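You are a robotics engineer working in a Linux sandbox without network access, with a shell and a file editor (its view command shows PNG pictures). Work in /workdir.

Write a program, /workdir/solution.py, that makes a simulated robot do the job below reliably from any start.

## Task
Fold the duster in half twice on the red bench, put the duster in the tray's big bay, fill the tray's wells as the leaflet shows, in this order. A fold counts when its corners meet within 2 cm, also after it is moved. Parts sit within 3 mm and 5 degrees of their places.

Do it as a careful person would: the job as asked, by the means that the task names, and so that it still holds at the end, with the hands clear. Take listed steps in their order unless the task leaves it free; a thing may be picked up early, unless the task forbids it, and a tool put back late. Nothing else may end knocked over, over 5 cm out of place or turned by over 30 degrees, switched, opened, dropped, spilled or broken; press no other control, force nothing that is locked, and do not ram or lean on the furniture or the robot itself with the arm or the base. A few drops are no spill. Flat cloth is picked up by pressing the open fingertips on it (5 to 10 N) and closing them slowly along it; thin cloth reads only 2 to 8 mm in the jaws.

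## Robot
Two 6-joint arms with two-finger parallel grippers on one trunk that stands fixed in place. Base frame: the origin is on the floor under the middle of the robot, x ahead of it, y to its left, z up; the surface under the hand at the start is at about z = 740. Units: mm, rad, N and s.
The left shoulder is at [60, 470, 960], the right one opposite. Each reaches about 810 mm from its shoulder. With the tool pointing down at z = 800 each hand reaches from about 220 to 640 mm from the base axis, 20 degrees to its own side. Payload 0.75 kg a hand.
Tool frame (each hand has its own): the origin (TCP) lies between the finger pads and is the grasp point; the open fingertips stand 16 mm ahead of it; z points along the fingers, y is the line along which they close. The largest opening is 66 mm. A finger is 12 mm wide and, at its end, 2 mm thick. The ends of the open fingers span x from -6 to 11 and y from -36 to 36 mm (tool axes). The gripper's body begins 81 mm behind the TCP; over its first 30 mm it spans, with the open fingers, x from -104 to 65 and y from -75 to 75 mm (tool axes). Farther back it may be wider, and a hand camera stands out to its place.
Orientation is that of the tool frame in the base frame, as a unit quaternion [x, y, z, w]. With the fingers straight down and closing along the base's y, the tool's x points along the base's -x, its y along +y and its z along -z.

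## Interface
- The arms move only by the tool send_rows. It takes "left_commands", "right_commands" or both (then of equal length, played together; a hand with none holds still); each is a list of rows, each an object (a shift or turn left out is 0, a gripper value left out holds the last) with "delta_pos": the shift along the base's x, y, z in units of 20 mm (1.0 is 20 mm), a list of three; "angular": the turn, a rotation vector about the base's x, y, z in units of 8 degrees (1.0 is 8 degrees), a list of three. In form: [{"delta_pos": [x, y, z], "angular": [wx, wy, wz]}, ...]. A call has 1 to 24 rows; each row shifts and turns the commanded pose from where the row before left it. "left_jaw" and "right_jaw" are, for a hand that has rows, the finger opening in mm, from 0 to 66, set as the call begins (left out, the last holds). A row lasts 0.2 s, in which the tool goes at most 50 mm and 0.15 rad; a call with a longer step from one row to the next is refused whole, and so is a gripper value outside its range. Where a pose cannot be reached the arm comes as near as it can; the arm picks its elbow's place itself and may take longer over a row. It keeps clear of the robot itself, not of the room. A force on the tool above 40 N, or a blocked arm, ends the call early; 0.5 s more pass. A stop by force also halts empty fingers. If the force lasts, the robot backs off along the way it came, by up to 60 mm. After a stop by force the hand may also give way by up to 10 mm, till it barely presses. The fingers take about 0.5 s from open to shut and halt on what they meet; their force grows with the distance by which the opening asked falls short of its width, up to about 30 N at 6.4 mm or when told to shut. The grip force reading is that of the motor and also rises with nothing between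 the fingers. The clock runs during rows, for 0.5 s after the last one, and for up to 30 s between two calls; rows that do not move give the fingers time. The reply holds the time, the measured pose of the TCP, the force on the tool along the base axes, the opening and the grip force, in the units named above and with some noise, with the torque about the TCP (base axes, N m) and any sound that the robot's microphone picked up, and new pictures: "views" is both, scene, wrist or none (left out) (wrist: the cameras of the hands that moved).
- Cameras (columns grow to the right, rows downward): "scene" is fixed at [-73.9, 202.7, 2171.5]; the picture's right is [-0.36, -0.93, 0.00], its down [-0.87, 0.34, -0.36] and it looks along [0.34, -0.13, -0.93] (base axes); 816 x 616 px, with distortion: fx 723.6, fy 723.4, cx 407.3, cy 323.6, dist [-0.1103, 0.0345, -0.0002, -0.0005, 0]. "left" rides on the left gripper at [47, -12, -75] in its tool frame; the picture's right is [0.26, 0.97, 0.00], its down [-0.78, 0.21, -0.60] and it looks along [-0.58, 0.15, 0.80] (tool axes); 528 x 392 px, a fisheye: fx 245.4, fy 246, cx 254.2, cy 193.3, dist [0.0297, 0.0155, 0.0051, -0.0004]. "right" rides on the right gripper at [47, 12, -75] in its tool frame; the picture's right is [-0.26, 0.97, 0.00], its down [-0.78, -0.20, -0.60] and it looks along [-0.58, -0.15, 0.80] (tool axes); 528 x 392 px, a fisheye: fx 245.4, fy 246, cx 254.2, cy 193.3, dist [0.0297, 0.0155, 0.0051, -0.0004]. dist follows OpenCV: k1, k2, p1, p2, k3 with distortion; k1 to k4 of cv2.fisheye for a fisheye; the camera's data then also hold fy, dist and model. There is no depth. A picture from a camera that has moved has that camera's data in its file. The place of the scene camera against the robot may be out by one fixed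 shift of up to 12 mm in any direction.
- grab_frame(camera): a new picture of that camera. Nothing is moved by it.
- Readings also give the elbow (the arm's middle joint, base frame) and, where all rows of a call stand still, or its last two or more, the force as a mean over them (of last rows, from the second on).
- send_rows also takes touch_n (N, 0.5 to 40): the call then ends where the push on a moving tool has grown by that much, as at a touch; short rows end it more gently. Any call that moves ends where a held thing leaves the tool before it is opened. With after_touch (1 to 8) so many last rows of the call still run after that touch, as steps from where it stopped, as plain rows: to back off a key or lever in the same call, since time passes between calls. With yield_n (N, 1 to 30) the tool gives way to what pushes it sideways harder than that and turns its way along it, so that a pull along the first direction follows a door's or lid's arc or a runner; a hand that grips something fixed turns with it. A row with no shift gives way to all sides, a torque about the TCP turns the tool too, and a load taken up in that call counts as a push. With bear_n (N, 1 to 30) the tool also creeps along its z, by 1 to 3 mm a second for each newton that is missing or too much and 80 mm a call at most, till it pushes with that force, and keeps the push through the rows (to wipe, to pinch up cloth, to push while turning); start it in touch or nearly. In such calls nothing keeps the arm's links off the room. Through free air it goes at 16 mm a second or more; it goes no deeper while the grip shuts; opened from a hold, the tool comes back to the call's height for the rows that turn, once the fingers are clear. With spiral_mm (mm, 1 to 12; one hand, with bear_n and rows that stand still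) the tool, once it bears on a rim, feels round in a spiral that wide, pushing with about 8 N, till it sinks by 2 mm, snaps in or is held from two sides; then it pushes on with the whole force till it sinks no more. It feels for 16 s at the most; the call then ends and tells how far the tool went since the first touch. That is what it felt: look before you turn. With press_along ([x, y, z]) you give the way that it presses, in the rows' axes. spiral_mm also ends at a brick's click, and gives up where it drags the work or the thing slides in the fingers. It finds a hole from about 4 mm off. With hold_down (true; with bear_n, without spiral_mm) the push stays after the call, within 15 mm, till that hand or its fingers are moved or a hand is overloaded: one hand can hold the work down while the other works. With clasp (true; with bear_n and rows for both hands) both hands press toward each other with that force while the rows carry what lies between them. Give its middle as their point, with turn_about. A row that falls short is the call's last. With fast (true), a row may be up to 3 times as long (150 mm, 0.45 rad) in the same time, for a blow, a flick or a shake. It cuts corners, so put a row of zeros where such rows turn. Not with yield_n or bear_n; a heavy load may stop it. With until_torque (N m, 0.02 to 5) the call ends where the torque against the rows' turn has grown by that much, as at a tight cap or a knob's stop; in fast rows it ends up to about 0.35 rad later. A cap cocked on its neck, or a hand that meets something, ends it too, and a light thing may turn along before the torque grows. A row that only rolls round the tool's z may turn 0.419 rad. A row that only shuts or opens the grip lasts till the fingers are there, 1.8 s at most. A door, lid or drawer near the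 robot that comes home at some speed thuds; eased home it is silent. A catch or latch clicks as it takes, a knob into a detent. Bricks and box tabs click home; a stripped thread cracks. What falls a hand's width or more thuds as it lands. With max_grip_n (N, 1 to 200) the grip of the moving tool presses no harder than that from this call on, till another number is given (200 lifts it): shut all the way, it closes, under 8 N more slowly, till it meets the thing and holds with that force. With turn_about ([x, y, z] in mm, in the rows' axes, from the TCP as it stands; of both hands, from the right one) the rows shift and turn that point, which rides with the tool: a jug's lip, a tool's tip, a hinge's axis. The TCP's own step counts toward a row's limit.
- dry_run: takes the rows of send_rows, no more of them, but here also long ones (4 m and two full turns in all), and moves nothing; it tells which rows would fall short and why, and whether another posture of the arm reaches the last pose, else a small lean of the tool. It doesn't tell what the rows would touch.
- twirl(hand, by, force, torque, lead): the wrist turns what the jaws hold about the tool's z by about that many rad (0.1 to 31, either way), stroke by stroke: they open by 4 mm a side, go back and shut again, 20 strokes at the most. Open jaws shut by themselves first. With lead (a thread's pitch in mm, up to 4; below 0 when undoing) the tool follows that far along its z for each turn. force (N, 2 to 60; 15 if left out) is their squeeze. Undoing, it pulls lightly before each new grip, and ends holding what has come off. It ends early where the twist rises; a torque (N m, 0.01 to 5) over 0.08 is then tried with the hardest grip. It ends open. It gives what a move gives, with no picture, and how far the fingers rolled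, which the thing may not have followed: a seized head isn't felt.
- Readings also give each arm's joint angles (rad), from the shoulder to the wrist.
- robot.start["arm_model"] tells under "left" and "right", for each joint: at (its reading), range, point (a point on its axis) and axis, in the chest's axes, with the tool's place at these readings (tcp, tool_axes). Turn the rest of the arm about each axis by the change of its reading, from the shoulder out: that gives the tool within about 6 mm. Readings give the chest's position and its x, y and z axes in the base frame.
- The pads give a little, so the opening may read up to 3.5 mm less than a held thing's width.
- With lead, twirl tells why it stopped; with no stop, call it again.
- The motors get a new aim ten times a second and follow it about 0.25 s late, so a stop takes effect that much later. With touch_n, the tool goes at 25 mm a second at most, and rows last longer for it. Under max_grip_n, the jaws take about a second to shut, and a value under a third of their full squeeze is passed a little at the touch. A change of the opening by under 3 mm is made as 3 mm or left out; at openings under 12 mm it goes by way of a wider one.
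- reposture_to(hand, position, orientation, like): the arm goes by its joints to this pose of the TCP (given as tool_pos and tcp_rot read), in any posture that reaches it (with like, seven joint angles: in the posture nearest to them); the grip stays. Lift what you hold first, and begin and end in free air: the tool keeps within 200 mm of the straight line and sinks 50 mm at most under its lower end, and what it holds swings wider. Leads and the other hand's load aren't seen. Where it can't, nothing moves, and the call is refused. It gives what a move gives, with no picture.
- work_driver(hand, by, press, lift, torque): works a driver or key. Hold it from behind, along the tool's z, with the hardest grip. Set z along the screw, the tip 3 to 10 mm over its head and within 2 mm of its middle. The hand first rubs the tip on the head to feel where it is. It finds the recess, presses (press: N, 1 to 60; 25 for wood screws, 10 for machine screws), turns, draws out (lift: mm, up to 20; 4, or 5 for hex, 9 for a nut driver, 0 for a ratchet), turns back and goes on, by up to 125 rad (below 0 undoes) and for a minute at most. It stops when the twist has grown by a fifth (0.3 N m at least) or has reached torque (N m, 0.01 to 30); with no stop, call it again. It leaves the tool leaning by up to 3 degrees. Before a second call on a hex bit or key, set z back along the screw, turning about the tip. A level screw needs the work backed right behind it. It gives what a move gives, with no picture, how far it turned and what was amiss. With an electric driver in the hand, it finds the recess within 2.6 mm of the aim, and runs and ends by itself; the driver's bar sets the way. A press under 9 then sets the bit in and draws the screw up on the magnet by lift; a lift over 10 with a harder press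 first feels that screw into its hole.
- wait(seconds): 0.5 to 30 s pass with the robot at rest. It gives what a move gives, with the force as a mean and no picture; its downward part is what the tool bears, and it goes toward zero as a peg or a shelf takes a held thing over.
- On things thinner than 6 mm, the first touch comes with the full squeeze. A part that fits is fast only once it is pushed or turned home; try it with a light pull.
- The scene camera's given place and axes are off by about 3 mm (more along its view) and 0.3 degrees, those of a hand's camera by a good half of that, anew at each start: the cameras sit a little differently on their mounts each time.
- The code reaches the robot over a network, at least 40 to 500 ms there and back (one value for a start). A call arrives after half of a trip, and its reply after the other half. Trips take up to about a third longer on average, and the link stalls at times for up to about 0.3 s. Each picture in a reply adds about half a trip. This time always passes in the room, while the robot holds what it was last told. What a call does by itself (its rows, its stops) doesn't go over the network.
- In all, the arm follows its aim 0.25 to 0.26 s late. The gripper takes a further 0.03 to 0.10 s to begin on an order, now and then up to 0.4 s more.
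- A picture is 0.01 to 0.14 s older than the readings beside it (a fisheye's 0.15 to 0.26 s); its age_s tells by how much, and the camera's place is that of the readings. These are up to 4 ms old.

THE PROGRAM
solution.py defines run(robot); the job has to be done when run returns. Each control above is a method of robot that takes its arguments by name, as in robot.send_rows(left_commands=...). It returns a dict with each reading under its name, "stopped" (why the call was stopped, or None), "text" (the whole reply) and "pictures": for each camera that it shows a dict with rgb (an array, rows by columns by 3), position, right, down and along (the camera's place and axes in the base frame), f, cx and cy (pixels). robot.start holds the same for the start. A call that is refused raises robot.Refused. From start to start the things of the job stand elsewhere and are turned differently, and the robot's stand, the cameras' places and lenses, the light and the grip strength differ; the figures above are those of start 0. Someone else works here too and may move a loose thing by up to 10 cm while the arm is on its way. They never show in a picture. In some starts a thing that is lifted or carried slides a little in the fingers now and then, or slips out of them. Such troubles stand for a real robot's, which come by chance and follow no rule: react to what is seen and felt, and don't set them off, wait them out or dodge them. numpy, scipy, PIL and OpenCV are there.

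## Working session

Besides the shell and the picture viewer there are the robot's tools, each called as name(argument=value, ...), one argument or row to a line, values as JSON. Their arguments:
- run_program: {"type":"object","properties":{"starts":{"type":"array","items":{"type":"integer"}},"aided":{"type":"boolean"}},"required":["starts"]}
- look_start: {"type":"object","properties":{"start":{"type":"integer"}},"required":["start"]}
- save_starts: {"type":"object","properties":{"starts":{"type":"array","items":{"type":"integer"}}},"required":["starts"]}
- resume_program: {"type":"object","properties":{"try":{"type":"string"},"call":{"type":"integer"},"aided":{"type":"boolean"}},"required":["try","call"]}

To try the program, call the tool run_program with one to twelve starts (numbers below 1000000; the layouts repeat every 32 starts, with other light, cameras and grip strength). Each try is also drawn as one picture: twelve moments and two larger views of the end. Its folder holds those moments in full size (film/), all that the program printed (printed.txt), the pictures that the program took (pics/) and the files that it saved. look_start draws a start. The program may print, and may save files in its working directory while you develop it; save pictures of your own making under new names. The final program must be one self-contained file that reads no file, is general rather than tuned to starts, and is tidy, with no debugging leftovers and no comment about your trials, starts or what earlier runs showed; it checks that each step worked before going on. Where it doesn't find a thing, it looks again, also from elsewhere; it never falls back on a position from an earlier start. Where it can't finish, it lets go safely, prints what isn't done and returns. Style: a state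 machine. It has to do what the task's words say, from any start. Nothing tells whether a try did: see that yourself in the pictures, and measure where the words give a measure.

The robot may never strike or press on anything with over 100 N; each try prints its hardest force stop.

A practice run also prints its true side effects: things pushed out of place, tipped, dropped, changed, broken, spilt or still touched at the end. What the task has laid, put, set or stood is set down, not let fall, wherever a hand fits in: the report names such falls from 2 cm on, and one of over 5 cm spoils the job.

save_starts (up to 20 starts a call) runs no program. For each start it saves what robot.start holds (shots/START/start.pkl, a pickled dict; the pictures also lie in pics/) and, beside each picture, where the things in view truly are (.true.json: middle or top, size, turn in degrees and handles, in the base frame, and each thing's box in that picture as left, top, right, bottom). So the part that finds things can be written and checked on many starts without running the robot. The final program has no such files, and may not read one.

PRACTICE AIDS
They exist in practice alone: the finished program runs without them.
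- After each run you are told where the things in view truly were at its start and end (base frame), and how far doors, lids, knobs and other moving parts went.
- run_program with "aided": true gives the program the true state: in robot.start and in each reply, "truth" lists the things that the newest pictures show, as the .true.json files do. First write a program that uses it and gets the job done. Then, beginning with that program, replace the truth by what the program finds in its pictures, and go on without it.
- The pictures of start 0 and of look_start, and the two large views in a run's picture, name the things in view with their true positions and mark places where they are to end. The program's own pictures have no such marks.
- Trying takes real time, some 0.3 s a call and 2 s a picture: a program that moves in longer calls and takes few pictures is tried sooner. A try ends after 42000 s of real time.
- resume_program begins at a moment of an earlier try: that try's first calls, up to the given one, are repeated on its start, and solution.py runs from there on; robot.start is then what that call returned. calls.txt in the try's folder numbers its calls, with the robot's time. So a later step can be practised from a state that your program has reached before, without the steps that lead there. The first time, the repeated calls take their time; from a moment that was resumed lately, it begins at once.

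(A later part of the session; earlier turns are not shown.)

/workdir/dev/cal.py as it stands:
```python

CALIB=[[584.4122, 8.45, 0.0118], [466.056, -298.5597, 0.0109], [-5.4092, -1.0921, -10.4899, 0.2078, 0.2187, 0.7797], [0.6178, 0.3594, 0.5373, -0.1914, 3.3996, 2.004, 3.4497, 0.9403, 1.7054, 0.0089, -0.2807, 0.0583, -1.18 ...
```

```bash
cd /workdir/dev; cat src/45_fold.py; cat exp7.py common.py devtail.py
```

```text
# ---------------------------------------------------------------- handling the duster

PINCH_DEPTH = 20.0      # how far inside a corner the fingertips meet
PINCH_PRESS = 10.0      # how far the aim lies under the bench for a press of about 8 N
PLY = 0.85              # what one thickness of cloth adds to the jaws' reading
HANDS_APART = 18.0


def tip_of(arm):
    return arm.p + arm.axes[:, 2] * TIP


def pinch_poses(arm, site, point, ridge, gap, price=lambda yaw: 0.0):
    """(cost, pose) of the poses whose open fingertips both touch the bench at a point, the best
    first: upright, and shutting across the heading ridge."""
    found, point = [], at_height(point, BENCH_Z + 1)
    for yaw, pitch in itertools.product(ridge + np.arange(0, 360, 12) * DEG,
                                        np.arange(-28, 50, 7) * DEG):
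        cost = 2 * wrap(yaw - ridge, np.pi) ** 2 + 0.5 * abs(pitch) + price(yaw)
        pose = pitched(point, yaw, pitch, TIP)
        if cost < 6 and room(pose, gap, site.blocks()) > 5 and arm.reaches(*pose):
            found.append((cost, pose))
    return sorted(found, key=lambda choice: choice[0])


def check_holding(arms, plies=1):
    for arm in arms:
        if arm.gap < (plies - 0.5) * PLY:
            raise Trouble(f"the {arm.name} hand does not hold the duster")


def pinch(rig, site, poses, corners, gap, plies=1):
    """Pinch up the duster at poses (arm -> pose), following corners (arm -> corner) as a close
    look shows them. Gives where each corner lay from the fingertips, in the hand's heading."""
    hovers = {arm: aloft(arm, shifted(pose, UP * 50), 0) for arm, pose in poses.items()}
    travel(rig, hovers, jaws=dict.fromkeys(poses, OPEN))
    poses, spots = dict(poses), {}
    for arm, pose in poses.items():
        outline = Outline([rig.look(arm)], site)
        spots[arm] = pose[0] + pose[1][:, 2] * TIP
        if arm in corners:
            corner = outline.corner_near(corners[arm].point, corners[arm].inward, 30)
            dbg("   close look", arm.name, corner and (corner.point - corners[arm].point, round(corner.angle / DEG)))
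            spots[arm] = (corner or corners[arm]).point
            poses[arm] = pose = shifted(pose, spots[arm] - corners[arm].point)
        if not outline.covers(pose[0] + pose[1][:, 2] * TIP + BALL * 6).any():
            raise Trouble("the duster is not where it was")
    rig.move({arm: [shifted(pose, UP * 18)] for arm, pose in poses.items()},
             jaws=dict.fromkeys(poses, gap))
    rig.move({arm: [shifted(pose, -UP * PINCH_PRESS)] for arm, pose in poses.items()},
             speed=50, free=False)
    offsets = {arm: at_height(spots[arm] - tip_of(arm), 0) @ rot_z(yaw_of(arm.axes)) for arm in poses}
    dbg("   pressed", [(a.name, round(yaw_of(a.axes) / DEG), round(norm(tilt_of(a.axes)) / DEG), a.p - p[0], a.force, offsets[a]) for a, p in poses.items()])
    rig.grip(dict.fromkeys(poses, 0), rows=6, max_grip_n=40)
    rig.move({arm: [shifted(pose, UP * 20)] for arm, pose in poses.items()}, speed=80)
    dbg("   pinched", [arm.gap for arm in poses], [rig.look(arm) and "" for arm in poses])
    keep("truth", "pinched")
    check_holding(poses, plies)
    return offsets


class Hold:
    """Both hands holding an edge of the duster, with their headings when it runs along y."""

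    def __init__(self, rig, site, span, yaws, offsets=None):
        self.rig, self.site, self.span, self.yaws, self.offsets = rig, site, span, yaws, offsets

    def poses(self, tips, swing=0.0):
        """Poses with the fingertips at tips, leaning apart and off the robot as they must."""
        toward = heading(tips[self.rig.left] - tips[self.rig.right])
        blocks = self.site.fixtures()
        for lean, back in sorted(itertools.product(np.arange(0, 46, 7.5) * DEG,
                                                   np.arange(0, 31, 10) * DEG), key=sum):
            poses = {}
            for arm in self.rig.arms:
                bearing = arm.bearing(tips[arm])
                yaw = bearing + np.clip(wrap(self.yaws[arm] + swing - bearing), -2.7, 2.7)
                away = heading(along(bearing) - along(toward) * arm.side * 1.2)
                poses[arm] = arm.eased(tips[arm], yaw, leaning(away, lean) + leaning(np.pi, back),
                                       tip=TIP)
            if (all(pose and room(pose, 25, blocks) > 3 for pose in poses.values())
                    and apart(*poses.values(), 25) > HANDS_APART):
                return poses
        raise Trouble("the hands have no room to hold the duster there")

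    def go(self, *steps, speed=100.0, rest=1):
        done = self.rig.move({arm: [step[arm] for step in steps] for arm in self.rig.arms},
                             speed, rest=rest)
        check_holding(self.rig.arms)
        if not done:
            raise Trouble(f"the duster could not be moved: {self.rig.halt}")

    def at(self, x, y, z, swing=0.0, slack=0.0):
        half = along(swing + np.pi / 2) * (self.span - slack) / 2
        return self.poses({arm: np.array([x, y, z]) + half * arm.side for arm in self.rig.arms}, swing)

    def lift(self, length, y):
        """Raise the edge till the duster hangs, turning it to run along y."""
        left, right = (tip_of(arm) for arm in self.rig.arms)
        start, swing = (left + right) / 2, wrap(heading(left - right) - np.pi / 2)
        end = np.array([self.site.front + 110, y, BENCH_Z + length + 30])
        slack = max(self.span - norm(left - right), 0)
        self.go(*(self.at(*(start + (end - start) * [share, share, rise]), swing * (1 - turned),
                          slack * (1 - turned))
                  for share, rise, turned in ((0.35, 0.35, 0), (0.8, 0.75, 0.15), (1, 1, 0.4),
                                              (1, 1, 0.7), (1, 1, 1))), speed=120)

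    def draw_on(self, length, y, inset):
        """Let the duster hang in front of the bench and draw it on over the edge, which smooths
        it, till its free end lies inset from that edge."""
        front = self.site.front
        self.go(self.at(front - 28, y, BENCH_Z + length + 35), rest=3)
        self.go(self.at(front - 28, y, BENCH_Z + length - 80), self.at(front + 90, y, BENCH_Z + 80),
                self.at(front + length + inset - 15, y, BENCH_Z + 50), speed=90)

    def release(self, arms):
        self.rig.grip(dict.fromkeys(arms, 24), rows=4)
        self.rig.move({arm: [aloft(arm, shifted(arm.aim, UP * 45), 0)] for arm in arms}, speed=90, rest=2)

    def lay_down(self):
        self.go(self.poses({arm: at_height(tip_of(arm) + [12, 0, 0], BENCH_Z + 14)
                            for arm in self.rig.arms}), speed=60)
        self.release(self.rig.arms)

    def over(self, corners, back, height):
        """Poses that hold the pinched corners over those on the bench, drawn back along x."""
        swing = wrap(heading(corners[self.rig.left] - corners[self.rig.right]) - np.pi / 2)
        tips = {arm: at_height(corners[arm] - rot_z(self.yaws[arm] + swing) @ self.offsets[arm]
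                               + along(swing) * back, BENCH_Z + height) for arm in self.rig.arms}
        excess = tips[self.rig.left] - tips[self.rig.right]
        excess = unit(excess) * max(norm(excess) - self.span - 4, 0) / 2
        return self.poses({arm: tip - excess * arm.side for arm, tip in tips.items()}, swing)

    def free_corners(self, expected, within):
        """The corners of the end that lies on the bench, as the hands over it see them."""
        views = {arm: self.rig.look(arm) for arm in self.rig.arms}
        found = {}
        for arm in self.rig.arms:
            for chosen in ([views[arm]], list(views.values())):
                found[arm] = found.get(arm) or Outline(chosen, self.site).corner_near(
                    expected[arm], along(-arm.side * np.pi / 4), within)
        dbg("   free corners", [k and (k.point, round(k.angle / DEG)) for k in found.values()])
        keep("truth", "free")
        return found if all(found.values()) else None

    def fold_back(self, width, y, inset):
        """Bring the held corners back onto the free ones; False if these don't lie flat."""
        rig = self.rig
        ends = {arm: np.array([self.site.front + inset, y + arm.side * width / 2, CLOTH_Z])
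                for arm in rig.arms}
        self.go(*(self.over(ends, *step) for step in ((220, 90), (130, 110), (50, 85))), rest=2)
        corners = self.free_corners(ends, 70)
        if (not corners or abs(norm(corners[rig.left].point - corners[rig.right].point) - width) > 22
                or max(corner.angle for corner in corners.values()) > 115 * DEG):
            return False
        ends = {arm: corner.point for arm, corner in corners.items()}
        self.go(self.over(ends, 25, 40), speed=80, rest=2)
        corners = self.free_corners(ends, 20) or corners
        ends = {arm: corner.point for arm, corner in corners.items()}
        self.go(self.over(ends, 0, 20), speed=50)
        self.go(self.over(ends, 0, 4), speed=40)
        dbg("   placed", [tip_of(arm) for arm in rig.arms], [round(norm(tilt_of(arm.axes)) / DEG) for arm in rig.arms], [rig.look(arm) and "" for arm in rig.arms])
        keep("truth", "placed")
        self.release(rig.arms)
        dbg("   released", [rig.look(arm) and "" for arm in rig.arms])
        keep("truth", "released")
        return True


def plan_hold(rig, site, side, gap):
    """(cost, poses, yaws) for taking a side by its two corners, or None."""
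    fault, *corners = side
    swing = wrap(heading(corners[0].point - corners[1].point) - np.pi / 2)
    if abs(swing) > 125 * DEG:
        return None
    choices = [pinch_poses(arm, site, corner.point + corner.inward * PINCH_DEPTH,
                           heading(corner.inward), gap,
                           lambda yaw: 1.5 * (abs(wrap(yaw - swing + arm.side * 0.5)) > 1.4))[:70]
               for arm, corner in zip(rig.arms, corners)]
    for (a, left), (b, right) in sorted(itertools.product(*choices), key=lambda c: c[0][0] + c[1][0]):
        if apart(left, right, OPEN) > HANDS_APART:
            poses = {rig.left: left, rig.right: right}
            return a + b + 3 * fault, poses, {arm: yaw_of(poses[arm][1]) - swing for arm in poses}
    return None


def take_side(rig, site, sides, gap, plies):
    """Pinch the handiest of the sides by its corners; None if the hands can take none."""
    plans = [(plan, side) for side in sides[:4] if (plan := plan_hold(rig, site, side, gap))]
    if not plans:
        return None
    (cost, poses, yaws), side = min(plans, key=lambda choice: choice[0][0])
    dbg("take side", len(sides), len(plans), cost, side[0], side[1].point, side[2].point)
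    offsets = pinch(rig, site, poses, dict(zip(rig.arms, side[1:])), gap, plies)
    return Hold(rig, site, norm(tip_of(rig.left) - tip_of(rig.right)), yaws, offsets)


def fold(hold, width):
    """Fold a held duster in half; False if it had to be laid down unfolded."""
    site = hold.site
    inset = max(30, 305 - site.front)
    hold.lift(DUSTER, site.lane)
    for _ in range(2):
        hold.draw_on(DUSTER, site.lane, inset)
        if hold.fold_back(width, site.lane, inset):
            return True
        hold.lift(DUSTER, site.lane)
    hold.draw_on(DUSTER, site.lane, inset)
    hold.lay_down()
    return False


def edge_spots(outline):
    """Places just inside the outline, a hand's width from a corner: (fault, point, inward)."""
    spots = []
    for corner, sign in itertools.product(outline.corners(), (1, -1)):
        run = outline.stretch(corner.index + sign * 75 - 15, corner.index + sign * 75 + 15)
        point, way = run.mean(0), unit(run[-1] - run[0])
        inward = np.cross(UP, way) * (1 if outline.covers(point + np.cross(UP, way) * 8)[0] else -1)
        bend = abs(unit(point - corner.point) @ inward) + (75 - norm(point - corner.point)) / 30
        spots.append((bend + abs(corner.angle - 85 * DEG), point + inward * 12, inward))
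    return spots


def pinch_nearest_corner(rig, site, arm, middle):
    """Have a hand pinch the corner of the duster that lies nearest to the robot."""
    travel(rig, {arm: arm.gazing(middle + [-10, arm.side * 150, 210], middle, below=12 * DEG)},
           jaws={arm: OPEN})
    outline = Outline([rig.look(arm), rig.overview()], site)
    keep("outline", outline)
    corner = min(filter(outline.is_free, outline.corners()), key=lambda c: c.point[0], default=None)
    other = rig.other(arm)
    poses = corner and pinch_poses(arm, site, corner.point + corner.inward * PINCH_DEPTH,
                                   heading(corner.inward), 44,
                                   lambda yaw: 1.0 * (along(yaw) @ corner.inward < 0))
    pose = next((pose for _, pose in poses or [] if apart(pose, other.aim, OPEN) > 30), None)
    if pose is None:
        raise Trouble("no corner of the duster trails within reach")
    dbg("nearest corner", corner.point, corner.angle / DEG)
    pinch(rig, site, {arm: pose}, {arm: corner}, 44)


def shake_out(rig, site, outline, attempt):
    """Open a heaped duster.

    Hung from a point beside one corner, it trails the opposite corner. Stretched between these
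    two it falls in a lopsided fold that bares a third corner, next to the second.
    """
    front, y = site.front, site.lane
    spots = sorted(edge_spots(outline), key=lambda spot: spot[0] + (spot[1][1] - y) / 400)
    for _, point, inward in spots[attempt % 3:] + spots:
        first = rig.right if point[1] < y + 40 else rig.left
        poses = pinch_poses(first, site, point, heading(inward), 40)
        if poses:
            break
    else:
        raise Trouble("the duster lies out of reach")
    dbg("first grip", first.name, point)
    pinch(rig, site, {first: poses[0][1]}, {}, 40)
    second, yaw = rig.other(first), yaw_of(first.axes)

    def dangle(x, y, z):
        return first.eased(np.array([x, y, z]), yaw, most=80 * DEG, tip=TIP)

    lane = y + first.side * 50
    reach = max(front, 270) + 300
    route = [dangle(min(outline.middle[0], 480), (outline.middle[1] + point[1]) / 2, BENCH_Z + 240),
             dangle(front + 60, lane, BENCH_Z + 420), dangle(front - 50, lane, BENCH_Z + 420),
             dangle(front - 35, lane, BENCH_Z + 290), dangle(front + 120, lane, BENCH_Z + 240),
             dangle(reach, lane + first.side * 60, BENCH_Z + 230)]
    if not all(route) or not rig.move({first: route}, speed=110):
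        raise Trouble("the duster could not be lifted")
    check_holding([first])
    pinch_nearest_corner(rig, site, second, np.array([front + 110, lane, CLOTH_Z]))
    hold = Hold(rig, site, min(norm(tip_of(first) - tip_of(second)) + 25, 350),
                {first: yaw, second: -second.side * np.pi / 2})
    hold.lift(245, y + 15)
    hold.draw_on(245, y + 15, max(40, 320 - front))
    hold.release([first])
    pinch_nearest_corner(rig, site, first, np.array([front + 110, y, CLOTH_Z]))
    hold = Hold(rig, site, min(norm(tip_of(first) - tip_of(second)) + 5, DUSTER - 30),
                {arm: -arm.side * 80 * DEG for arm in rig.arms})
    hold.lift(DUSTER, y)
    hold.draw_on(DUSTER, y, max(30, 295 - front))
    hold.lay_down()


def stow(rig, site, corner):
    """Take the folded duster by its four corners and draw it into the big bay."""
    arm = rig.right
    poses = pinch_poses(arm, site, corner.point + corner.inward * 26, heading(corner.inward), OPEN,
                        lambda yaw: 0.5 * (along(yaw) @ corner.inward < 0))
    if not poses:
        raise Trouble("the folded duster lies out of reach")
    pinch(rig, site, {arm: poses[0][1]}, {arm: corner}, OPEN, plies=4)
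    way = along(site.tray[2] - np.pi / 4)
    yaw = yaw_of(arm.axes) + heading(-way) - heading(corner.inward)
    end = site.on_tray(*BIG_BAY[:2], TRAY_FLOOR_Z) + way * 88
    start = tip_of(arm) + corner.inward * 70
    route = [arm.eased(at_height(start, BENCH_Z + 250), yaw_of(arm.axes), tip=TIP)] + [
        arm.eased(end - way * back + UP * height, yaw, tip=TIP)
        for back, height in ((260, 245), (170, 185), (90, 115), (25, 55), (0, 14))]
    if not all(route) or not rig.move({arm: route}, speed=100):
        raise Trouble("the duster could not be carried to the tray")
    check_holding([arm])
    dbg("   in bay", rig.look(arm) and arm.gap)
    keep("truth", "in bay")
    rig.grip({arm: 30}, rows=4)
    rig.move({arm: [aloft(arm, shifted(arm.aim, UP * 60), 0)]}, speed=80)

def clear_lane(g,site,o):
    L=g.left
    def inway(p,m=0): return (p[0]<site.front+420+m and p[1]<site.lane+240+m) or norm((o.points-p)[:,:2]).min()<80+m
    for n in sorted(WELLS,key=lambda n:-site.parts[n].foot[1]):
        p=site.parts[n].foot
        if not inway(p): continue
        spots=Grid((site.front+60,760),(100,site.bench[1]+600),20).points(BENCH_Z).reshape(-1,3)
        spots=sorted([s for s in spots if not inway(s,25) and 280<norm((s-L.shoulder)[:2])<660],key=lambda s:norm(s-p))
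        stand_part(g,site,L,take_part(g,site,L,n,False),spots)
def cloth(g,site,o):
    shakes=0
    for k in range(5):
        hold=take_side(g,site,o.sides(DUSTER-5,25),44,1) if o.area>.6*DUSTER**2 else None
        ok=hold and fold(hold,DUSTER)
        if not hold: shake_out(g,site,o,shakes);shakes+=1
        o=see_duster(g,site)
        if ok: break
    else: return
    second(g,site,o)
def second(g,site,o):
    hold=take_side(g,site,o.sides(DUSTER/2,30),56,3)
    dbg('FOLD2',fold(hold,DUSTER/2));o=see_duster(g,site)
    C=tr(g.robot).mean(0)
    stow(g,site,min(o.corners(),key=lambda k:norm(k.point-C)))
    see_duster(g,site,site.on_tray(63,0),755)
def run(robot):
    g=Rig(robot);L,R=g.arms
    site,views=survey(g)
    for n in WELLS: site.parts[n]=find_part(n,views,site)
    o=see_duster(g,site,site.on_bench(-100,-20))
    clear_lane(g,site,o);travel(g,{L:L.rest})
    cloth(g,site,o)

def tr(robot,tag=''):
    d=robot.truth.get('duster')
    if not d: return
    dbg('TRUTH',tag,np.array(d['own_corners']).astype(int).tolist(),d.get('lies_open'),d['top_z'],{k:v for k,v in d.items() if k not in('name','centre','corners','top_z','own_corners','lies_open','box')})
    return np.array(d['own_corners'])


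# ---- development only
import pickle as _pk, traceback as _tb, time as _time, base64 as _b64, zlib as _zl
_LOG=[];_TXT=open('log.txt','w');_STATE=[]
def dbg(*a):
    with np.printoptions(precision=1,suppress=True,linewidth=200):
        _TXT.write('[%d] '%(len(_LOG)-1)+' '.join(('%.2f'%x if isinstance(x,(float,np.floating)) else str(x)) for x in a)+'\n');_TXT.flush()
def _pack(r):
    r=dict(r);r.pop('text',None)
    r['pictures']={k:{**p,'rgb':cv2.imencode('.png',np.ascontiguousarray(p['rgb']))[1]} for k,p in r.get('pictures',{}).items()}
    return r
class _Rec:
    n=0
    def __init__(s,robot):
        _Rec.me=s;s._r=robot;s.start=robot.start
        for c in ('left','right','scene'):
            if c not in s.start['pictures']: s.start['pictures'][c]=robot.grab_frame(camera=c)['pictures'][c];_Rec.n+=1
        s.Refused=robot.Refused;_LOG.append(('start',{},_pack(robot.start)));s.truth={};s._t(robot.start)
    def _t(s,r):
        t=r.get('truth') or []
        for x in (t['things'] if isinstance(t,dict) else t): s.truth[x['name']]=x
    def __getattr__(s,n):
        def f(**k):
            r=getattr(s._r,n)(**k);_LOG.append((n,k,_pack(r)));s._t(r);s.last=r;_Rec.n+=1
            for l in r['text'].split('\n'):
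                if l and not l.startswith(('t:','left_','right_','chest','picture','truth','taken')) and 'joints allow' not in l and 'stops so far' not in l: dbg('   >>',l[:250])
            return r
        return f
def _wrap(main):
    def run(robot):
        try: main(_Rec(robot))
        except Exception: dbg(_tb.format_exc());print(_tb.format_exc()[-100:])
        _pk.dump((_LOG,_STATE),open('log.pkl','wb'))
    return run
def keep(*a):
    if a[0] in('outline','truth'):
        d=_Rec.me.truth.get('duster');C=None
        if d:
            C=np.array(d['own_corners']);D=norm(C[:,None]-C)[np.triu_indices(4,1)]
            dbg('   TRUTH',a[1] if a[0]=='truth' else '',C.astype(int).tolist(),d.get('lies_open'),D[D<70].round(),{k:v for k,v in d.items() if k not in('name','centre','corners','top_z','own_corners','lies_open','box')} or '')
        if a[0]=='outline': a=('outline',a[1].points,[(k.point,k.angle) for k in a[1].corners()],C)
    _STATE.append((len(_LOG)-1,_Rec.n)+a)
def restore(rig,c):
    rig.scene_error=np.array(c[2])
    for a,e in zip(rig.arms,c[3:]): a.error=np.array(e);a.resync()
    return Site(np.array(c[0]),np.array(c[1]))
```

```bash
cd /workdir/dev; cat src/50_shapes.py src/55_parts.py
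```

```text
# ---------------------------------------------------------------- the parts' looks

class Shape:
    """A part as it stands on the origin: round (one size) or square (two sizes), made of
    bands (top, share of the full size at the top, colour)."""

    def __init__(self, size, *bands):
        self.size, self.height, self.colour = size, bands[-1][0], bands[0][2]
        self.round = len(size) == 1
        self.period = 0 if self.round else np.pi / 2 if size[0] == size[1] else np.pi
        if self.round:
            rim = circle_edges(0, 0, *size, 0, 16)
            ring = circle_edges(0, 0, *size, 0, 48)[:, 0]
        else:
            rim = rectangle_edges(0, 0, *size, 0, 4, 2)
            ring = rectangle_edges(0, 0, *size, 0, 1, 0)[:, 0]
        self.radius = norm(ring).max()
        skin, self.pieces, bottom, below = [], [[ring]], 0, 1
        for top, share, colour in bands:
            count = max(1, round((top - bottom) / 8))
            for part in (np.arange(count) + 0.5) / count:
                skin += [(p * (below + (share - below) * part) + UP * (bottom + (top - bottom) * part),
                          unit(normal + UP * (below - share) * 1.5), colour) for p, _, normal in rim]
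            if below < 1:
                self.pieces.append([ring * below + UP * bottom])
            self.pieces[-1].append(ring * share + UP * top)
            bottom, below = top, share
        for p in np.r_[rim[::2, 0] * 0.85, rim[1::4, 0] * 0.45]:
            skin += [(p, -UP, self.colour), (p * below + UP * bottom, UP, bands[-1][2])]
        self.points, self.normals, self.colours = (np.array(column) for column in zip(*skin))
        self.pieces = [np.concatenate(piece) for piece in self.pieces]


def bottle(colour):
    return Shape((36,), (19, 1, colour), (45, 1, "label"), (62, 1, colour), (75, 0.58, colour),
                 (90, 0.58, "black"))


def stick(colour):
    return Shape((18, 18), (23, 1, colour), (33, 1, "band"), (56, 1, colour))


SHAPES = {
    "soap bottle": bottle("blue"),
    "oil bottle": bottle("orange"),
    "beeswax tin": Shape((48,), (36, 1, "green")),
    "cork rubber": Shape((30, 46), (50, 1, "cork")),
    "cream filler stick": stick("cream"),
    "red filler stick": stick("red"),
    "black filler stick": stick("black"),
}

# Ranges of the log red-to-green ratio, the log green-to-blue ratio and the log brightness.
COLOURS = {
    "blue": ((-2, -0.12), (-2, -0.18), (3.4, 9)),
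    "orange": ((0.26, 0.7), (0.5, 3), (3.4, 9)),
    "green": ((-2, -0.09), (0.01, 0.6), (2.6, 9)),
    "cork": ((0.195, 0.33), (0.19, 0.44), (3.7, 9)),
    "cream": ((0.0, 0.09), (0.1, 0.28), (4.2, 9)),
    "red": ((0.55, 2), (0.0, 0.3), (3.6, 9)),
    "black": ((-0.08, 0.15), (-0.16, 0.07), (0, 4.4)),
    "label": ((-0.04, 0.1), (-0.04, 0.14), (4.2, 9)),
    "band": ((-0.1, 0.12), (-0.08, 0.09), (3.9, 5.1)),
}


def colour_map(view, colour):
    """How well each pixel fits a colour, from 0 to 1."""
    if "tones" not in view.maps:
        level = np.log(cv2.GaussianBlur(balanced(view), (0, 0), 0.7) + 6)
        view.maps["tones"] = level[..., 0] - level[..., 1], level[..., 1] - level[..., 2], level.max(2)
    if colour not in view.maps:
        beyond = [np.maximum(low - tone, tone - high) / soft for tone, (low, high), soft
                  in zip(view.maps["tones"], COLOURS[colour], (0.035, 0.04, 0.2))]
        view.maps[colour] = cv2.GaussianBlur(np.clip(1 - np.max(beyond, 0), 0, 1), (0, 0), 0.8)
    return view.maps[colour]


class Part:
    """A part in a pose: the middle of its foot, and its axes."""

    def __init__(self, name, foot, axes):
        self.name, self.shape, self.foot, self.axes = name, SHAPES[name], np.array(foot, float), axes
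        self.middle = self.foot + axes[:, 2] * self.shape.height / 2
        self.lean = np.arccos(np.clip(axes[2, 2], -1, 1))

    def within(self, pose):
        return Part(self.name, (self.foot - pose[0]) @ pose[1], pose[1].T @ self.axes)

    def carried(self, pose):
        return Part(self.name, pose[0] + pose[1] @ self.foot, pose[1] @ self.axes)

    def nudged(self, change, frame=np.eye(3)):
        """Shifted and turned about its middle, along and about the frame's axes."""
        spin = turn(frame @ change[3:] * DEG)
        return Part(self.name, self.middle + frame @ change[:3] + spin @ (self.foot - self.middle),
                    spin @ self.axes)

    def skin(self):
        return self.foot + self.shape.points @ self.axes.T

    def block(self):
        top = self.skin()[:, 2].max()
        if self.lean < 10 * DEG:
            return Block((*self.middle[:2], heading(self.axes[:, 0])), self.shape.size, top)
        place = (*self.middle[:2], heading(self.axes[:, 2]))
        return Block(place, tuple(np.ptp(to_local(place, self.skin()), axis=0)[:2]), top)

    def outline(self, view):
        """Samples of its outline as the view would show it: point, direction, outward normal."""
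        sight = unit(self.middle - view.position)
        across = np.linalg.svd(sight[None])[2][1:]
        edges, hulls = [], []
        for piece in self.shape.pieces[::-1]:
            points = self.foot + piece @ self.axes.T

            def flat(p):
                return np.float32((p - view.position) @ across.T * 1e3
                                  / ((p - view.position) @ sight)[:, None])

            hull = points[cv2.convexHull(flat(points), returnPoints=False)[:, 0]]
            sides = np.roll(hull, -1, 0) - hull
            run = np.r_[0, np.cumsum(norm(sides))]
            marks = np.arange(1, run[-1], 2.0)
            side = np.searchsorted(run, marks) - 1
            ways = unit(sides[side])
            spots = hull[side] + ways * (marks - run[side])[:, None]
            normals = unit(np.cross(ways, spots - view.position))
            normals *= np.sign((normals * (spots - points.mean(0))).sum(1))[:, None]
            shown = [all(cv2.pointPolygonTest(front, tuple(map(float, spot)), False) < 0
                         for front in hulls) for spot in flat(spots)]
            edges.append(np.stack([spots, ways, normals], 1)[shown])
            hulls.append(flat(hull))
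        return np.concatenate(edges)


def likeness(shape, middles, axes, views):
    """For each pose, how much of the part's skin the views show in its own colours, less how
    much of its main colour they show just outside its outline."""
    turned = np.swapaxes(axes, 1, 2)
    points = middles[:, None] + (shape.points - UP * shape.height / 2) @ turned
    normals = shape.normals @ turned
    sums = np.zeros((4, len(middles)))
    for view in views:
        sight = view.position - points
        facing = (unit(sight) * normals).sum(-1)
        pixels = view.project(points)
        weight = sample(view.clear, pixels, cv2.INTER_NEAREST) * view.focal[0] / norm(sight)
        fit = np.zeros(facing.shape)
        for colour in set(shape.colours):
            fit[:, shape.colours == colour] = sample(colour_map(view, colour),
                                                     pixels[:, shape.colours == colour])
        spill = view.sample(colour_map(view, shape.colour),
                            points + unit(normals - unit(sight) * facing[..., None])
                            * (shape.radius + 6))
        inner, outer = weight * np.maximum(facing - 0.1, 0), weight * (abs(facing) < 0.6)
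        sums += [(inner * fit).sum(1), inner.sum(1), (outer * spill).sum(1), outer.sum(1)]
    return sums[0] / (sums[1] + 3) - sums[2] / (sums[3] + 3)


def colour_spots(shape, views, z):
    """Places at height z where patches of the part's colour and about its size show."""
    spots = []
    for view in views:
        mask = cv2.morphologyEx(((colour_map(view, shape.colour) > 0.5) * view.clear).astype(np.uint8),
                                cv2.MORPH_OPEN, disc(1))
        _, _, stats, centres = cv2.connectedComponentsWithStats(mask)
        places = view.hit(centres, z)
        share = (stats[:, cv2.CC_STAT_AREA] * (norm(places - view.position) / view.focal[0]) ** 2
                 / (2 * shape.radius * shape.height))
        spots += list(places[1:][(share[1:] > 0.07) & (share[1:] < 2)])
    return np.reshape(spots, (-1, 3))


def stances(shape, toppled):
    """The ways it can rest: its axes before any turn, and the height of its middle."""
    if not toppled:
        return [(np.eye(3), shape.height / 2)]
    sides = dict(zip(shape.size, (0, np.pi / 2)))
    return [(rot_y(np.pi / 2) @ rot_z(roll), side / 2) for side, roll in sides.items()]


def search(name, views, spot, floor, toppled):
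    """The likeliest pose near a spot, and its likeness."""
    shape, best = SHAPES[name], (-1, None)
    views = sorted((view for view in views if view.sees(spot + BALL * 15).mean() > 0.3),
                   key=lambda view: norm(view.position - spot) / view.focal[0])[:6]
    period = 2 * np.pi if toppled else shape.period
    for lying, height in stances(shape, toppled):
        place, yaws = at_height(spot, 0), np.arange(0, period + 1e-3, 0.4)
        for step in (12, 8, 4, 2, 1):
            tries = place + box_corners(*[np.linspace(-1, 1, 5 if step > 8 else 3) * step
                                          * (2 if step > 8 else 1)] * 2, yaws)
            axes = np.array([rot_z(yaw) @ lying for yaw in tries[:, 2]])
            middles = tries * [1, 1, 0] + UP * (floor + height)
            scores = likeness(shape, middles, axes, views)
            i = np.argmax(scores)
            place, yaws = tries[i], np.unique(np.array([-1, 0, 1]) * step / 32 * (period > 0))
        if scores[i] > best[0]:
            best = scores[i], Part(name, middles[i] - axes[i][:, 2] * shape.height / 2, axes[i])
    return best


def edge_colours(view):
    if "edges" not in view.maps:
        view.maps["edges"] = np.sqrt(cv2.GaussianBlur(balanced(view), (0, 0), 0.7) + 20) * 20
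    return view.maps["edges"]


def trace(part, views, spread, frame=np.eye(3), reaches=(5, 3, 2)):
    """Fit the part's outline to the edges in the views, moving it by about spread at most."""
    change, spread = np.zeros(6), np.maximum(spread, 0.01)

    def residuals(view, reach):
        now = part.nudged(change, frame)
        edges = now.outline(view)
        found, pixels, normals = snap(view, edge_colours(view), edges, reach, 8)
        own = (edges[found, 0] - now.foot) @ now.axes

        def misses(values):
            moved = part.nudged(values, frame)
            return ((view.project(moved.foot + own @ moved.axes.T) - pixels) * normals).sum(1)
        return np.r_[:6], misses

    for reach in reaches:
        change = improve([residuals(view, reach) for view in views], change, np.zeros(6), spread,
                         max(0.6, reach / 4), steps=3)
    return part.nudged(change, frame)


def support(part, views):
    """The share of the part's outline that lies on edges in the views."""
    on, seen = 0, 1
    for view in views:
        edges = part.outline(view)
        found, pixels, _ = snap(view, edge_colours(view), edges, 3, 8)
        on += np.exp(-0.5 * (norm(view.project(edges[found, 0]) - pixels) / 0.8) ** 2).sum()
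        seen += view.sees(edges[:, 0]).sum()
    return on / seen


def find_part(name, views, site, near=None):
    """The part as the views show it, upright or fallen over, or None."""
    shape = SHAPES[name]
    spots = colour_spots(shape, views, BENCH_Z + shape.height * 0.5)
    spots = spots[outside_by(to_local(site.bench, spots), 0, 0, *BENCH_SIZE) < 0]
    starts = [] if near is None else [near]
    if len(spots):
        spots = spots[np.argsort(-likeness(shape, spots, np.tile(np.eye(3), (len(spots), 1, 1)), views))]
    while len(spots) and len(starts) < 6:
        starts.append(spots[0])
        spots = spots[norm(spots - spots[0]) > 25]
    score, part = 0.4, None
    for toppled, spot in itertools.product((False, True), starts):
        if score < 0.68:
            other = search(name, views, spot, site.floor(spot), toppled)
            if other[0] - 0.06 * toppled > score:
                score, part = other[0] - 0.06 * toppled, other[1]
    if part is None:
        dbg("find", name, 0.0, "nothing")
        return None
    views = sorted((view for view in views if view.sees(part.skin()).mean() > 0.5),
                   key=lambda view: norm(view.position - part.middle) / view.focal[0])[:3]
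    swings = (0,) if shape.round or part.lean > 0.1 else (-30, -15, 0, 15, 30, 45)
    part = max((trace(part.nudged(np.r_[0, 0, 0, 0, 0, swing]), views, (4, 4, 0, 0, 0, 12),
                      reaches=(9, 5, 3, 2)) for swing in swings), key=lambda fit: support(fit, views))
    dbg("find", name, score, support(part, views), part.foot, round(part.lean / DEG), round(heading(part.axes[:, 1]) / DEG))
    return part
# ---------------------------------------------------------------- handling the parts

GRIP_HEIGHTS = {"soap bottle": 55, "oil bottle": 55, "beeswax tin": 35, "cork rubber": 43}
STICK_GRIP_HEIGHT = 48
PART_GRIP_N = 40
WELL_DEPTH = TRAY_PLATE_Z - TRAY_FLOOR_Z


def grip_point(part):
    if part.lean > 45 * DEG:
        return at_height(part.middle + part.axes[:, 2] * 6,
                         max(part.middle[2] + 4, part.skin()[:, 2].min() + 18))
    return part.foot + part.axes[:, 2] * GRIP_HEIGHTS.get(part.name, STICK_GRIP_HEIGHT)


def width_along(part, direction):
    return np.ptp(np.concatenate(part.shape.pieces) @ (direction @ part.axes))


def hand_for(held, part):
    """The pose of a hand that gives a part, held so in it, this pose."""
    axes = part.axes @ held.axes.T
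    return part.foot - axes @ held.foot, axes


def plan_grasp(arm, site, part, to_seat):
    """A pose to take the part in, with the jaws' opening; to_seat asks for the upright grasp
    that the wells leave room for."""
    shape, point = part.shape, grip_point(part)
    bearing, lying = arm.bearing(point), abs(part.lean - np.pi / 2) < 45 * DEG
    facing = heading(-part.axes[:, 2] if lying else part.axes[:, 0])
    if lying:
        yaws = facing + np.array([0, np.pi])
    elif shape.round:
        yaws = np.arange(-180, 180, 10) * DEG
    else:
        yaws = facing + np.arange(0, 2 * np.pi - 0.1, shape.period if to_seat else np.pi / 2)

    def cost(yaw, pitch):
        if lying:
            return abs(pitch * np.cos(yaw - facing) - 45 * DEG)
        if to_seat:
            return abs(pitch) * 9 + abs(wrap(yaw)) if 0 <= pitch < 11 * DEG else np.inf
        return abs(pitch - 10 * DEG) + 0.2 * abs(wrap(yaw - bearing))

    for play, margin in ((26, 9), (16, 6), (12, 2)):
        gap = min(OPEN, max(shape.size) + play)
        pose = best_pose(arm, point, cost, gap, site.blocks(but=part.name), margin=margin, yaws=yaws,
                         also=lambda pose: arm.slack(*shifted(pose, UP * 25)) > -0.02)
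        if pose:
            return pose, gap
    return None


def backed(pose, part, extra):
    """The pose from which the fingers slide over the part to grasp it."""
    depth = part.skin()[:, 2].max() - pose[0][2] + TIP
    way = unit(UP - pose[1][:, 2])
    return shifted(pose, way * (depth + extra) / way[2])


def sight_part(rig, site, name, views):
    part = find_part(name, views, site, near=site.parts[name].middle)
    if part is None:
        raise Trouble(f"the {name} is not where it was")
    site.parts[name] = part
    return part


def feel_held(rig, arm, held, spread=(2, 1.5, 1.5, 1.5, 4, 3)):
    """Look how a part sits in the jaws."""
    view = rig.look(arm)
    if arm.gap < min(held.shape.size) - 7:
        raise Trouble(f"the {held.name} is not in the {arm.name} hand")
    return trace(held.carried(view.tool), [view], spread, view.tool[1], (9, 6, 4, 2)).within(view.tool), view


def take_part(rig, site, arm, name, to_seat):
    """Close in on a part, looking anew after each move, and grasp it. Gives its pose in the hand."""
    part = site.parts[name]
    for extra in (60, 14, 14, 14):
        plan = plan_grasp(arm, site, part, to_seat)
        if plan is None:
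            raise Trouble(f"the {arm.name} hand has no way to grasp the {name}")
        hover = backed(plan[0], part, extra)
        if norm((hover[0] - arm.p)[:2]) > 30 or norm(turn_of(hover[1] @ arm.axes.T)) > 20 * DEG:
            travel(rig, {arm: hover}, jaws={arm: OPEN})
        rig.settle({arm: hover}, within=2.5, tries=2)
        before, part = part, sight_part(rig, site, name, [rig.look(arm)])
        plan = plan_grasp(arm, site, part, to_seat)
        if (plan and extra < 60 and norm(part.middle - before.middle) < 8
                and norm(turn_of(plan[0][1] @ arm.axes.T)) < 20 * DEG):
            break
    else:
        raise Trouble(f"the {name} does not keep still")
    pose, gap = plan
    rig.move({arm: [backed(pose, part, 6)]}, jaws={arm: gap})
    rig.move({arm: [pose]}, speed=70)
    rig.settle({arm: pose}, within=1.5, tries=2)
    rig.grip({arm: 0}, rows=5, max_grip_n=PART_GRIP_N)
    dbg("grasp", name, arm.name, arm.gap, width_along(part, pose[1][:, 1]), arm.p - pose[0], yaw_of(pose[1]) / DEG, norm(tilt_of(pose[1])) / DEG)
    if not -6 < arm.gap - width_along(part, pose[1][:, 1]) < 3:
        raise Trouble(f"the jaws did not shut squarely on the {name}")
    held = part.within((arm.p, arm.axes))
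    return feel_held(rig, arm, held.nudged(np.r_[0, -held.middle[1], 0, 0, 0, 0]), (2, 1, 0.5, 1, 2, 3))[0]


def low_route(arm, site, held, start, end, via):
    """Poses from start to end by way of a point, each as low as what stands there allows,
    and a cost that grows with their height; None if there is no such way."""
    blocks = site.blocks(but=held.name)
    yaws = [arm.spell(*pose)[3] for pose in (start, end)]
    tilts = [tilt_of(pose[1]) @ rot_z(yaw) for pose, yaw in zip((start, end), yaws)]
    corners = np.array([start[0], via, end[0]])
    run = np.r_[0, np.cumsum(norm(np.diff(corners, axis=0)) + 1e-3)]
    count = 2 + int(max(run[-1] / 22, abs(yaws[1] - yaws[0]) / 0.12, norm(tilts[1] - tilts[0]) / 0.12))
    poses, lifts = [], []
    for share in np.linspace(0, 1, count):
        axes = (rot_z(np.interp(share, (0, 1), yaws))
                @ turn(tilts[0] + (tilts[1] - tilts[0]) * share) @ DOWN)
        p = np.array([np.interp(share * run[-1], run, values) for values in corners.T])
        skin = held.carried((p, axes)).skin()
        drop = UP * (BENCH_Z - skin[:, 2].min())
        lift = next((lift for lift in (14, 28, 42, 56, 76, 110)
                     if min(block.distance(skin + drop + UP * lift).min() for block in blocks) > 9
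                     and room((p + drop + UP * lift, axes), arm.gap, blocks) > 7), None)
        if (lift is None or arm.slack(p + drop + UP * lift, axes) < -0.04
                or 0 < share < 1 and outside_by(to_local(site.bench, p), 0, 0, *BENCH_SIZE) > -30):
            return None
        poses.append((p + drop, axes))
        lifts.append(lift)
    lifts = ndimage.maximum_filter1d(lifts, 3)
    return ((lifts + 20.0) ** 2).sum(), [shifted(pose, UP * lift) for pose, lift in zip(poses, lifts)]


def carry(rig, site, arm, held, goal):
    """Carry a part to just over the hand's goal, round other things rather than high over them."""
    start = arm.aim
    aside = np.cross(UP, unit(goal[0] - start[0]))
    vias = [start[0] + (goal[0] - start[0]) * share + aside * by for share, by
            in [(0.5, 0)] + list(itertools.product((0.1, 0.5, 0.95), (-140, -70, 70, 140)))]
    routes = list(filter(None, (low_route(arm, site, held, start, goal, via) for via in vias)))
    route = (min(routes, key=lambda route: route[0])[1] if routes else
             [shifted(start, UP * 25), aloft(arm, start, TRAVEL_Z + 10), aloft(arm, goal, TRAVEL_Z + 10)])
    dbg("carry", len(routes), [int(held.carried(pose).foot[2] - BENCH_Z) for pose in route])
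    if not rig.move({arm: route}, speed=130) and arm.gap < min(held.shape.size) - 7:
        raise Trouble(f"the {held.name} slipped out of the {arm.name} hand")
    if rig.halt:
        raise Trouble(f"the {held.name} could not be carried: {rig.halt}")


def let_go(rig, arm, part, play):
    rig.grip({arm: min(OPEN, arm.gap + play)}, rows=3)
    arm.resync()
    rig.move({arm: [backed(arm.aim, part, 20)]}, speed=70)


def stand_part(rig, site, arm, held, spots):
    """Stand a held part on the first of the spots that has room, as upright as the grasp allows."""
    blocks = site.blocks(but=held.name)
    now = held.carried(arm.aim)
    righting = turn(unit(np.cross(now.axes[:, 2], UP)) * now.lean) @ now.axes
    for spot in spots:
        if min(block.distance(spot) for block in blocks) < 62:
            continue
        own_yaw = yaw_of(righting @ held.axes.T)
        for swing in sorted(np.arange(-160, 161, 20) * DEG, key=abs):
            part = Part(held.name, spot, rot_z(arm.bearing(spot) + swing - own_yaw) @ righting)
            pose = hand_for(held, part)
            if room(pose, arm.gap + 20, blocks) > 10 and arm.slack(*pose) > 0.05:
                return set_down(rig, site, arm, held, part)
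    raise Trouble(f"there is no room to stand the {held.name}")


def set_down(rig, site, arm, held, part):
    carry(rig, site, arm, held, hand_for(held, part))
    held, _ = feel_held(rig, arm, held)
    pose = hand_for(held, part)
    dbg("set down", held.foot, turn_of(held.axes) / DEG, part.foot)
    rig.settle({arm: shifted(pose, UP * 9)}, within=2, tries=2)
    rig.move({arm: [shifted(pose, -UP * 3)]}, speed=30, free=False)
    dbg("   down", arm.p - pose[0], arm.force)
    site.parts[part.name] = part
    let_go(rig, arm, part, 20)
    sight_part(rig, site, part.name, [rig.look(arm)])


def seated(site, name, like=None):
    """The part in its well, turned the one of the fitting ways that is nearest to like."""
    shape, yaw = SHAPES[name], site.tray[2]
    if like is not None:
        now = heading(like.axes[:, 0])
        yaw = now if shape.round else now + wrap(yaw - now, shape.period)
    return Part(name, site.on_tray(*WELLS[name][:2], TRAY_FLOOR_Z), rot_z(yaw))


def tray_in_view(site, view, hidden=(), reaches=(10, 6, 4, 2)):
    """The tray's place as a close view shows it, and how much higher it seems there."""
    view = copy.copy(view)
    view.clear = view.clear.copy()
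    for part in hidden:
        if view.sees(part.skin()).any():
            outline = view.project(part.outline(view)[:, 0]).astype(np.int32)
            cv2.fillConvexPoly(view.clear, cv2.convexHull(outline), 0)
    view.clear = cv2.erode(view.clear, disc(3))
    model = np.r_[TRAY_INNER_EDGES, rectangle_edges(0, 0, *TRAY_SIZE, TRAY_RIM_Z, 40, 5, outward=-1)]
    light = np.sqrt(edge_images(view)[2]) * 12
    mean = np.r_[site.tray, 0]
    place, misses = mean, None
    for reach in reaches:
        edges = model @ rot_z(place[2]).T
        edges[:, 0] += place[[0, 1, 3]]
        found, pixels, normals = snap(view, light, edges, reach, 6)

        def misses(values, own=model[found, 0], pixels=pixels, normals=normals):
            return ((view.project(to_world(values, own) + UP * values[3]) - pixels) * normals).sum(1)
        place = improve([(np.r_[:4], misses)], place, mean, np.array([4, 4, 0.03, 2]),
                        max(0.6, reach / 4), steps=3)
    dbg("   tray", place * [1, 1, 57.3, 1], len(misses(place)), (abs(misses(place)) < 1).sum())
    if (abs(misses(place)) < 1).sum() < 20:
        raise Trouble("the tray is not where it was")
    return place[:3], place[3]


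def line_up(rig, site, arm, held):
    """Bring the part down to just over its well, comparing the two in the hand's pictures.

    Each step goes downward, since the joints' friction spoils a step that turns back.
    Gives the part's pose in the hand, and the hand's pose with the part home.
    """
    others = [part for name, part in site.parts.items() if name != held.name]
    for height in (9, 6, 3.5, 1.5, None):
        held, view = feel_held(rig, arm, held)
        part = held.carried(view.tool)
        site.tray, rise = tray_in_view(site, view, others + [part])
        goal = seated(site, held.name, like=part)
        pose = shifted(hand_for(held, goal), UP * rise)
        off = part.foot - at_height(goal.foot, TRAY_PLATE_Z + rise)
        dbg("   off", off, turn_of(part.axes @ goal.axes.T) / DEG, "held", held.foot, held.axes[:, 2] / DEG, rise)
        if height is None or (norm(off[:2]) < 1.2 and off[2] < 5
                              and norm(turn_of(part.axes @ goal.axes.T)) < 2 * DEG):
            return held, pose
        rig.move({arm: [shifted(pose, UP * (WELL_DEPTH + height))]}, speed=50, rest=2)


def seat_part(rig, site, arm, held):
    """Carry a held part to its well, lower it in and let it go."""
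    name = held.name
    goal = seated(site, name, like=held.carried((arm.p, attitude(site.tray[2]))))
    carry(rig, site, arm, held, hand_for(held, goal))
    for _ in range(10):
        held, pose = line_up(rig, site, arm, held)
        rig.move({arm: [shifted(pose, UP * (WELL_DEPTH - 7))]}, speed=25, free=False)
        dbg("   in", arm.p - pose[0], arm.force)
        if arm.p[2] - pose[0][2] > WELL_DEPTH - 3.5:
            rig.send({arm: np.zeros((3, 6))}, bear_n=5, spiral_mm=4)
            arm.resync()
            dbg("   felt", arm.p - pose[0], arm.force)
        if arm.p[2] - pose[0][2] < WELL_DEPTH - 3.5:
            rig.move({arm: [(at_height(arm.aim[0], pose[0][2] - 1), pose[1])]}, speed=25, free=False)
            dbg("   home", arm.p - pose[0], arm.force)
            if arm.p[2] - pose[0][2] < 6:
                site.parts[name] = seated(site, name)
                return let_go(rig, arm, site.parts[name], 11)
        rig.move({arm: [shifted(pose, UP * (WELL_DEPTH + 16))]}, speed=50, rest=2)
    raise Trouble(f"the {name} does not go into its well")
```

```bash
cd /workdir/dev; cat exp6.py lib.py v1.py v2.py mkcal.py
```

```text
def run(robot):
    g=Rig(robot);L,R=g.arms
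    site,views=survey(g)
    for n in WELLS: site.parts[n]=find_part(n,views,site)
    travel(g,{R:R.rest})
    spots=Grid((site.front+50,560),(-140,60),20).points(BENCH_Z).reshape(-1,3)
    spots=sorted([s for s in spots if R.slack(s+UP*55,attitude(0))>.08],key=lambda s:norm(s[:2]-[370,-20]))
    for n in WELLS:
        try:
            held=take_part(g,site,L,n,False)
            stand_part(g,site,L,held,spots)
            travel(g,{L:L.rest})
            held=take_part(g,site,R,n,True)
            seat_part(g,site,R,held)
            g.look(R);t=robot.truth[n];dbg('RESULT',n,t['centre'],t['yaw'],t['tilt'],robot.truth['wooden kit tray']['centre'])
        except Trouble as e:
            dbg('TROUBLE',e);g.look(L);g.look(R);g.overview();dbg(robot.truth[n])
            if min(L.gap,R.gap)>8: break
            site.parts.pop(n);travel(g,{a:a.rest for a in g.arms})
    travel(g,{a:a.rest for a in g.arms})
import pickle,json,numpy as np,cv2
def load(s):
    d=pickle.load(open(f'/workdir/shots/{s}/start.pkl','rb'))
    T={}
    for c in ['left','right','scene']:
        for t in json.load(open(f'/workdir/shots/{s}/pics/000_{c}.true.json'))['things']: T[t['name']]=t
    return d,T
def loadpic(path):
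    p=json.load(open(path[:-4]+'.json')); p['rgb']=cv2.imread(path)[:,:,::-1].copy(); return p
class Cam:
    def __init__(s,p):
        s.p=np.array(p['position'],float); R=np.array([p['right'],p['down'],p['along']],float).T
        u,_,v=np.linalg.svd(R); s.R=u@v
        s.f=np.array([p['f'],p.get('fy',p['f'])]); s.c=np.array([p['cx'],p['cy']]); s.d=np.array(p['dist'],float); s.fish=p['model']=='fisheye'; s.rgb=p['rgb']
        s.K=np.array([[s.f[0],0,s.c[0]],[0,s.f[1],s.c[1]],[0,0,1]])
    def proj(s,P):
        P=np.asarray(P,float); q=(P-s.p)@s.R
        if s.fish:
            r=np.hypot(q[...,0],q[...,1])+1e-9; t=np.arctan2(r,q[...,2]); t2=t*t
            td=t*(1+t2*(s.d[0]+t2*(s.d[1]+t2*(s.d[2]+t2*s.d[3]))))
            return q[...,:2]*(td/r)[...,None]*s.f+s.c
        x=q[...,0]/q[...,2]; y=q[...,1]/q[...,2]; r2=x*x+y*y; k1,k2,p1,p2,k3=s.d
        g=1+r2*(k1+r2*(k2+r2*k3))
        return np.stack([x*g+2*p1*x*y+p2*(r2+2*x*x),y*g+p1*(r2+2*y*y)+2*p2*x*y],-1)*s.f+s.c
    def rays(s,uv):
        uv=np.asarray(uv,float); sh=uv.shape[:-1]; a=uv.reshape(-1,1,2)
        n=(cv2.fisheye.undistortPoints(a,s.K,s.d) if s.fish else cv2.undistortPoints(a,s.K,s.d)).reshape(-1,2)
        r=np.c_[n,np.ones(len(n))]; r/=np.linalg.norm(r,axis=1)[:,None]
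        return (r@s.R.T).reshape(sh+(3,))
    def hit(s,uv,z):
        r=s.rays(uv); return s.p+r*((z-s.p[2])/r[...,2])[...,None]
    def plane(s,o,u,v,w,h,interp=cv2.INTER_CUBIC):
        P=np.asarray(o,float)+np.arange(w)[None,:,None]*np.asarray(u,float)+np.arange(h)[:,None,None]*np.asarray(v,float)
        m=s.proj(P).astype(np.float32)
        return cv2.remap(s.rgb,m[...,0],m[...,1],interp)
    def top(s,x0,x1,y0,y1,z,res=1.):
        return s.plane([x1,y1,z],[0,-res,0],[-res,0,0],int((y1-y0)/res),int((x1-x0)/res))
def save(n,rgb): cv2.imwrite('/workdir/tmp/'+n,np.ascontiguousarray(rgb[:,:,::-1]) if rgb.ndim==3 else rgb)
def grid(ims,n):
    ims=list(ims)
    while len(ims)%n: ims.append(np.zeros_like(ims[0]))
    return np.vstack([np.hstack(ims[i:i+n]) for i in range(0,len(ims),n)])
def label(im,t):
    im=np.ascontiguousarray(im); cv2.putText(im,str(t),(3,14),0,.5,(0,255,255),1); return im
import glob
np.set_printoptions(suppress=True,linewidth=180,precision=2)
def rundir(n,s=None):
    return sorted(glob.glob(f'/workdir/runs/{int(n):03d}_start{s if s is not None else "*"}')+glob.glob(f'/workdir/runs/{int(n):03d}_start{s}_*'))[0]
class Log:
    def __init__(s,n,st=None):
        s.dir=rundir(n,st);s.L,s.S=pickle.load(open(s.dir+'/log.pkl','rb'))
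    def reply(s,i):
        r=dict(s.L[i][2]);r['pictures']={k:{**p,'rgb':cv2.imdecode(p['rgb'],1)} for k,p in r['pictures'].items()};return r
    def pic(s,i,cam=None):
        P=s.reply(i)['pictures'];return P[cam] if cam else next(iter(P.values()))
    def idx(s,cam,a=0,b=10**9): return [i for i,l in enumerate(s.L) if cam in l[2]['pictures'] and a<=i<=b]
def fitto(im,w,h): return cv2.resize(im,(w,h),interpolation=cv2.INTER_AREA if w<im.shape[1] else cv2.INTER_CUBIC)
class Off:
    "offline rig with the calibration of a run"
    def __init__(s,n,st,cal=None):
        import sol,types
        s.l=l=Log(n,st);c=[x for x in (Log(cal,st) if cal else l).S if x[2]=='calib'][-1][3:]
        s.rig=g=sol.Rig(types.SimpleNamespace(start=l.reply(0)))
        g.scene_error=np.array(c[2])
        for a,e in zip(g.arms,c[3:]): a.error=np.array(e)
        s.site=sol.Site(np.array(c[0]),np.array(c[1]))
    def at(s,i):
        while 'left_tool_pos' not in s.l.L[i][2]: i-=1
        for a in s.rig.arms: a.read(s.l.L[i][2]);a.resync()
    def view(s,i):
        s.at(i);c,p=next(iter(s.l.reply(i)['pictures'].items()))
        return s.rig.scene_view(p) if c=='scene' else getattr(s.rig,c).view(p)
# v1.py run start first last [cam] : picture sheet
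import sys
from lib import *
l=Log(sys.argv[1],sys.argv[2]);a,b=int(sys.argv[3]),int(sys.argv[4])
cams=sys.argv[5].split(',') if len(sys.argv)>5 else ['left','right','scene']
ims=[]
for i in range(a,min(b+1,len(l.L))):
    for c in l.L[i][2]['pictures']:
        if c in cams:
            p=l.pic(i,c)
            im=Cam(p).top(180,680,-430,243,742,1.2) if c=='scene' else p['rgb'][::-1,::-1]
            ims.append((im,f'{i}{c[0]}'))
n=len(ims);cols=3 if n<=6 else 4 if n<=12 else 5 if n<=25 else 6
w=1560//cols;h=w*392//528
save('a.png',grid([label(fitto(i,w,h),t) for i,t in ims],cols))
# v2.py run [starts]: outlines of all starts
import sys
from lib import *
ims=[];n=0
for d in sorted(glob.glob(f'/workdir/runs/{int(sys.argv[1]):03d}_*')):
    st=d.split('start')[1]
    if sys.argv[2:] and st not in sys.argv[2:]: continue
    l=Log(sys.argv[1],st);row=[]
    for s in l.S:
        if s[2]!='outline': continue
        i=l.idx('scene',0,s[0])[-1]
        im=Cam(l.pic(i,'scene')).top(200,720,-290,270,742,2.).copy();f=lambda p:(int((270-p[1])/2),int((720-p[0])/2))
        if s[3] is not None: cv2.polylines(im,[np.array([f(p) for p in s[3]])],1,(0,255,255))
        for p,a in s[4]: cv2.circle(im,f(p),3,(0,0,255),-1)
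        if s[5] is not None:
            for j,p in enumerate(s[5]): cv2.circle(im,f(p),2,(255,0,0),-1);cv2.putText(im,str(j),f(p),0,.4,(255,255,255))
        row.append(label(im,f'{st}:{s[0]}'))
    ims.append(row)
n=min(6,max(map(len,ims)))
save('a.png',np.vstack([grid(r,n) for r in ims if r]))
import sys
from lib import *
l=Log(sys.argv[1],sys.argv[2])
c=[s for s in l.S if s[2]=='calib'][-1][3:]
open('cal.py','w').write('\nCALIB='+repr([np.round(x,4).tolist() for x in c])+'\n')
```

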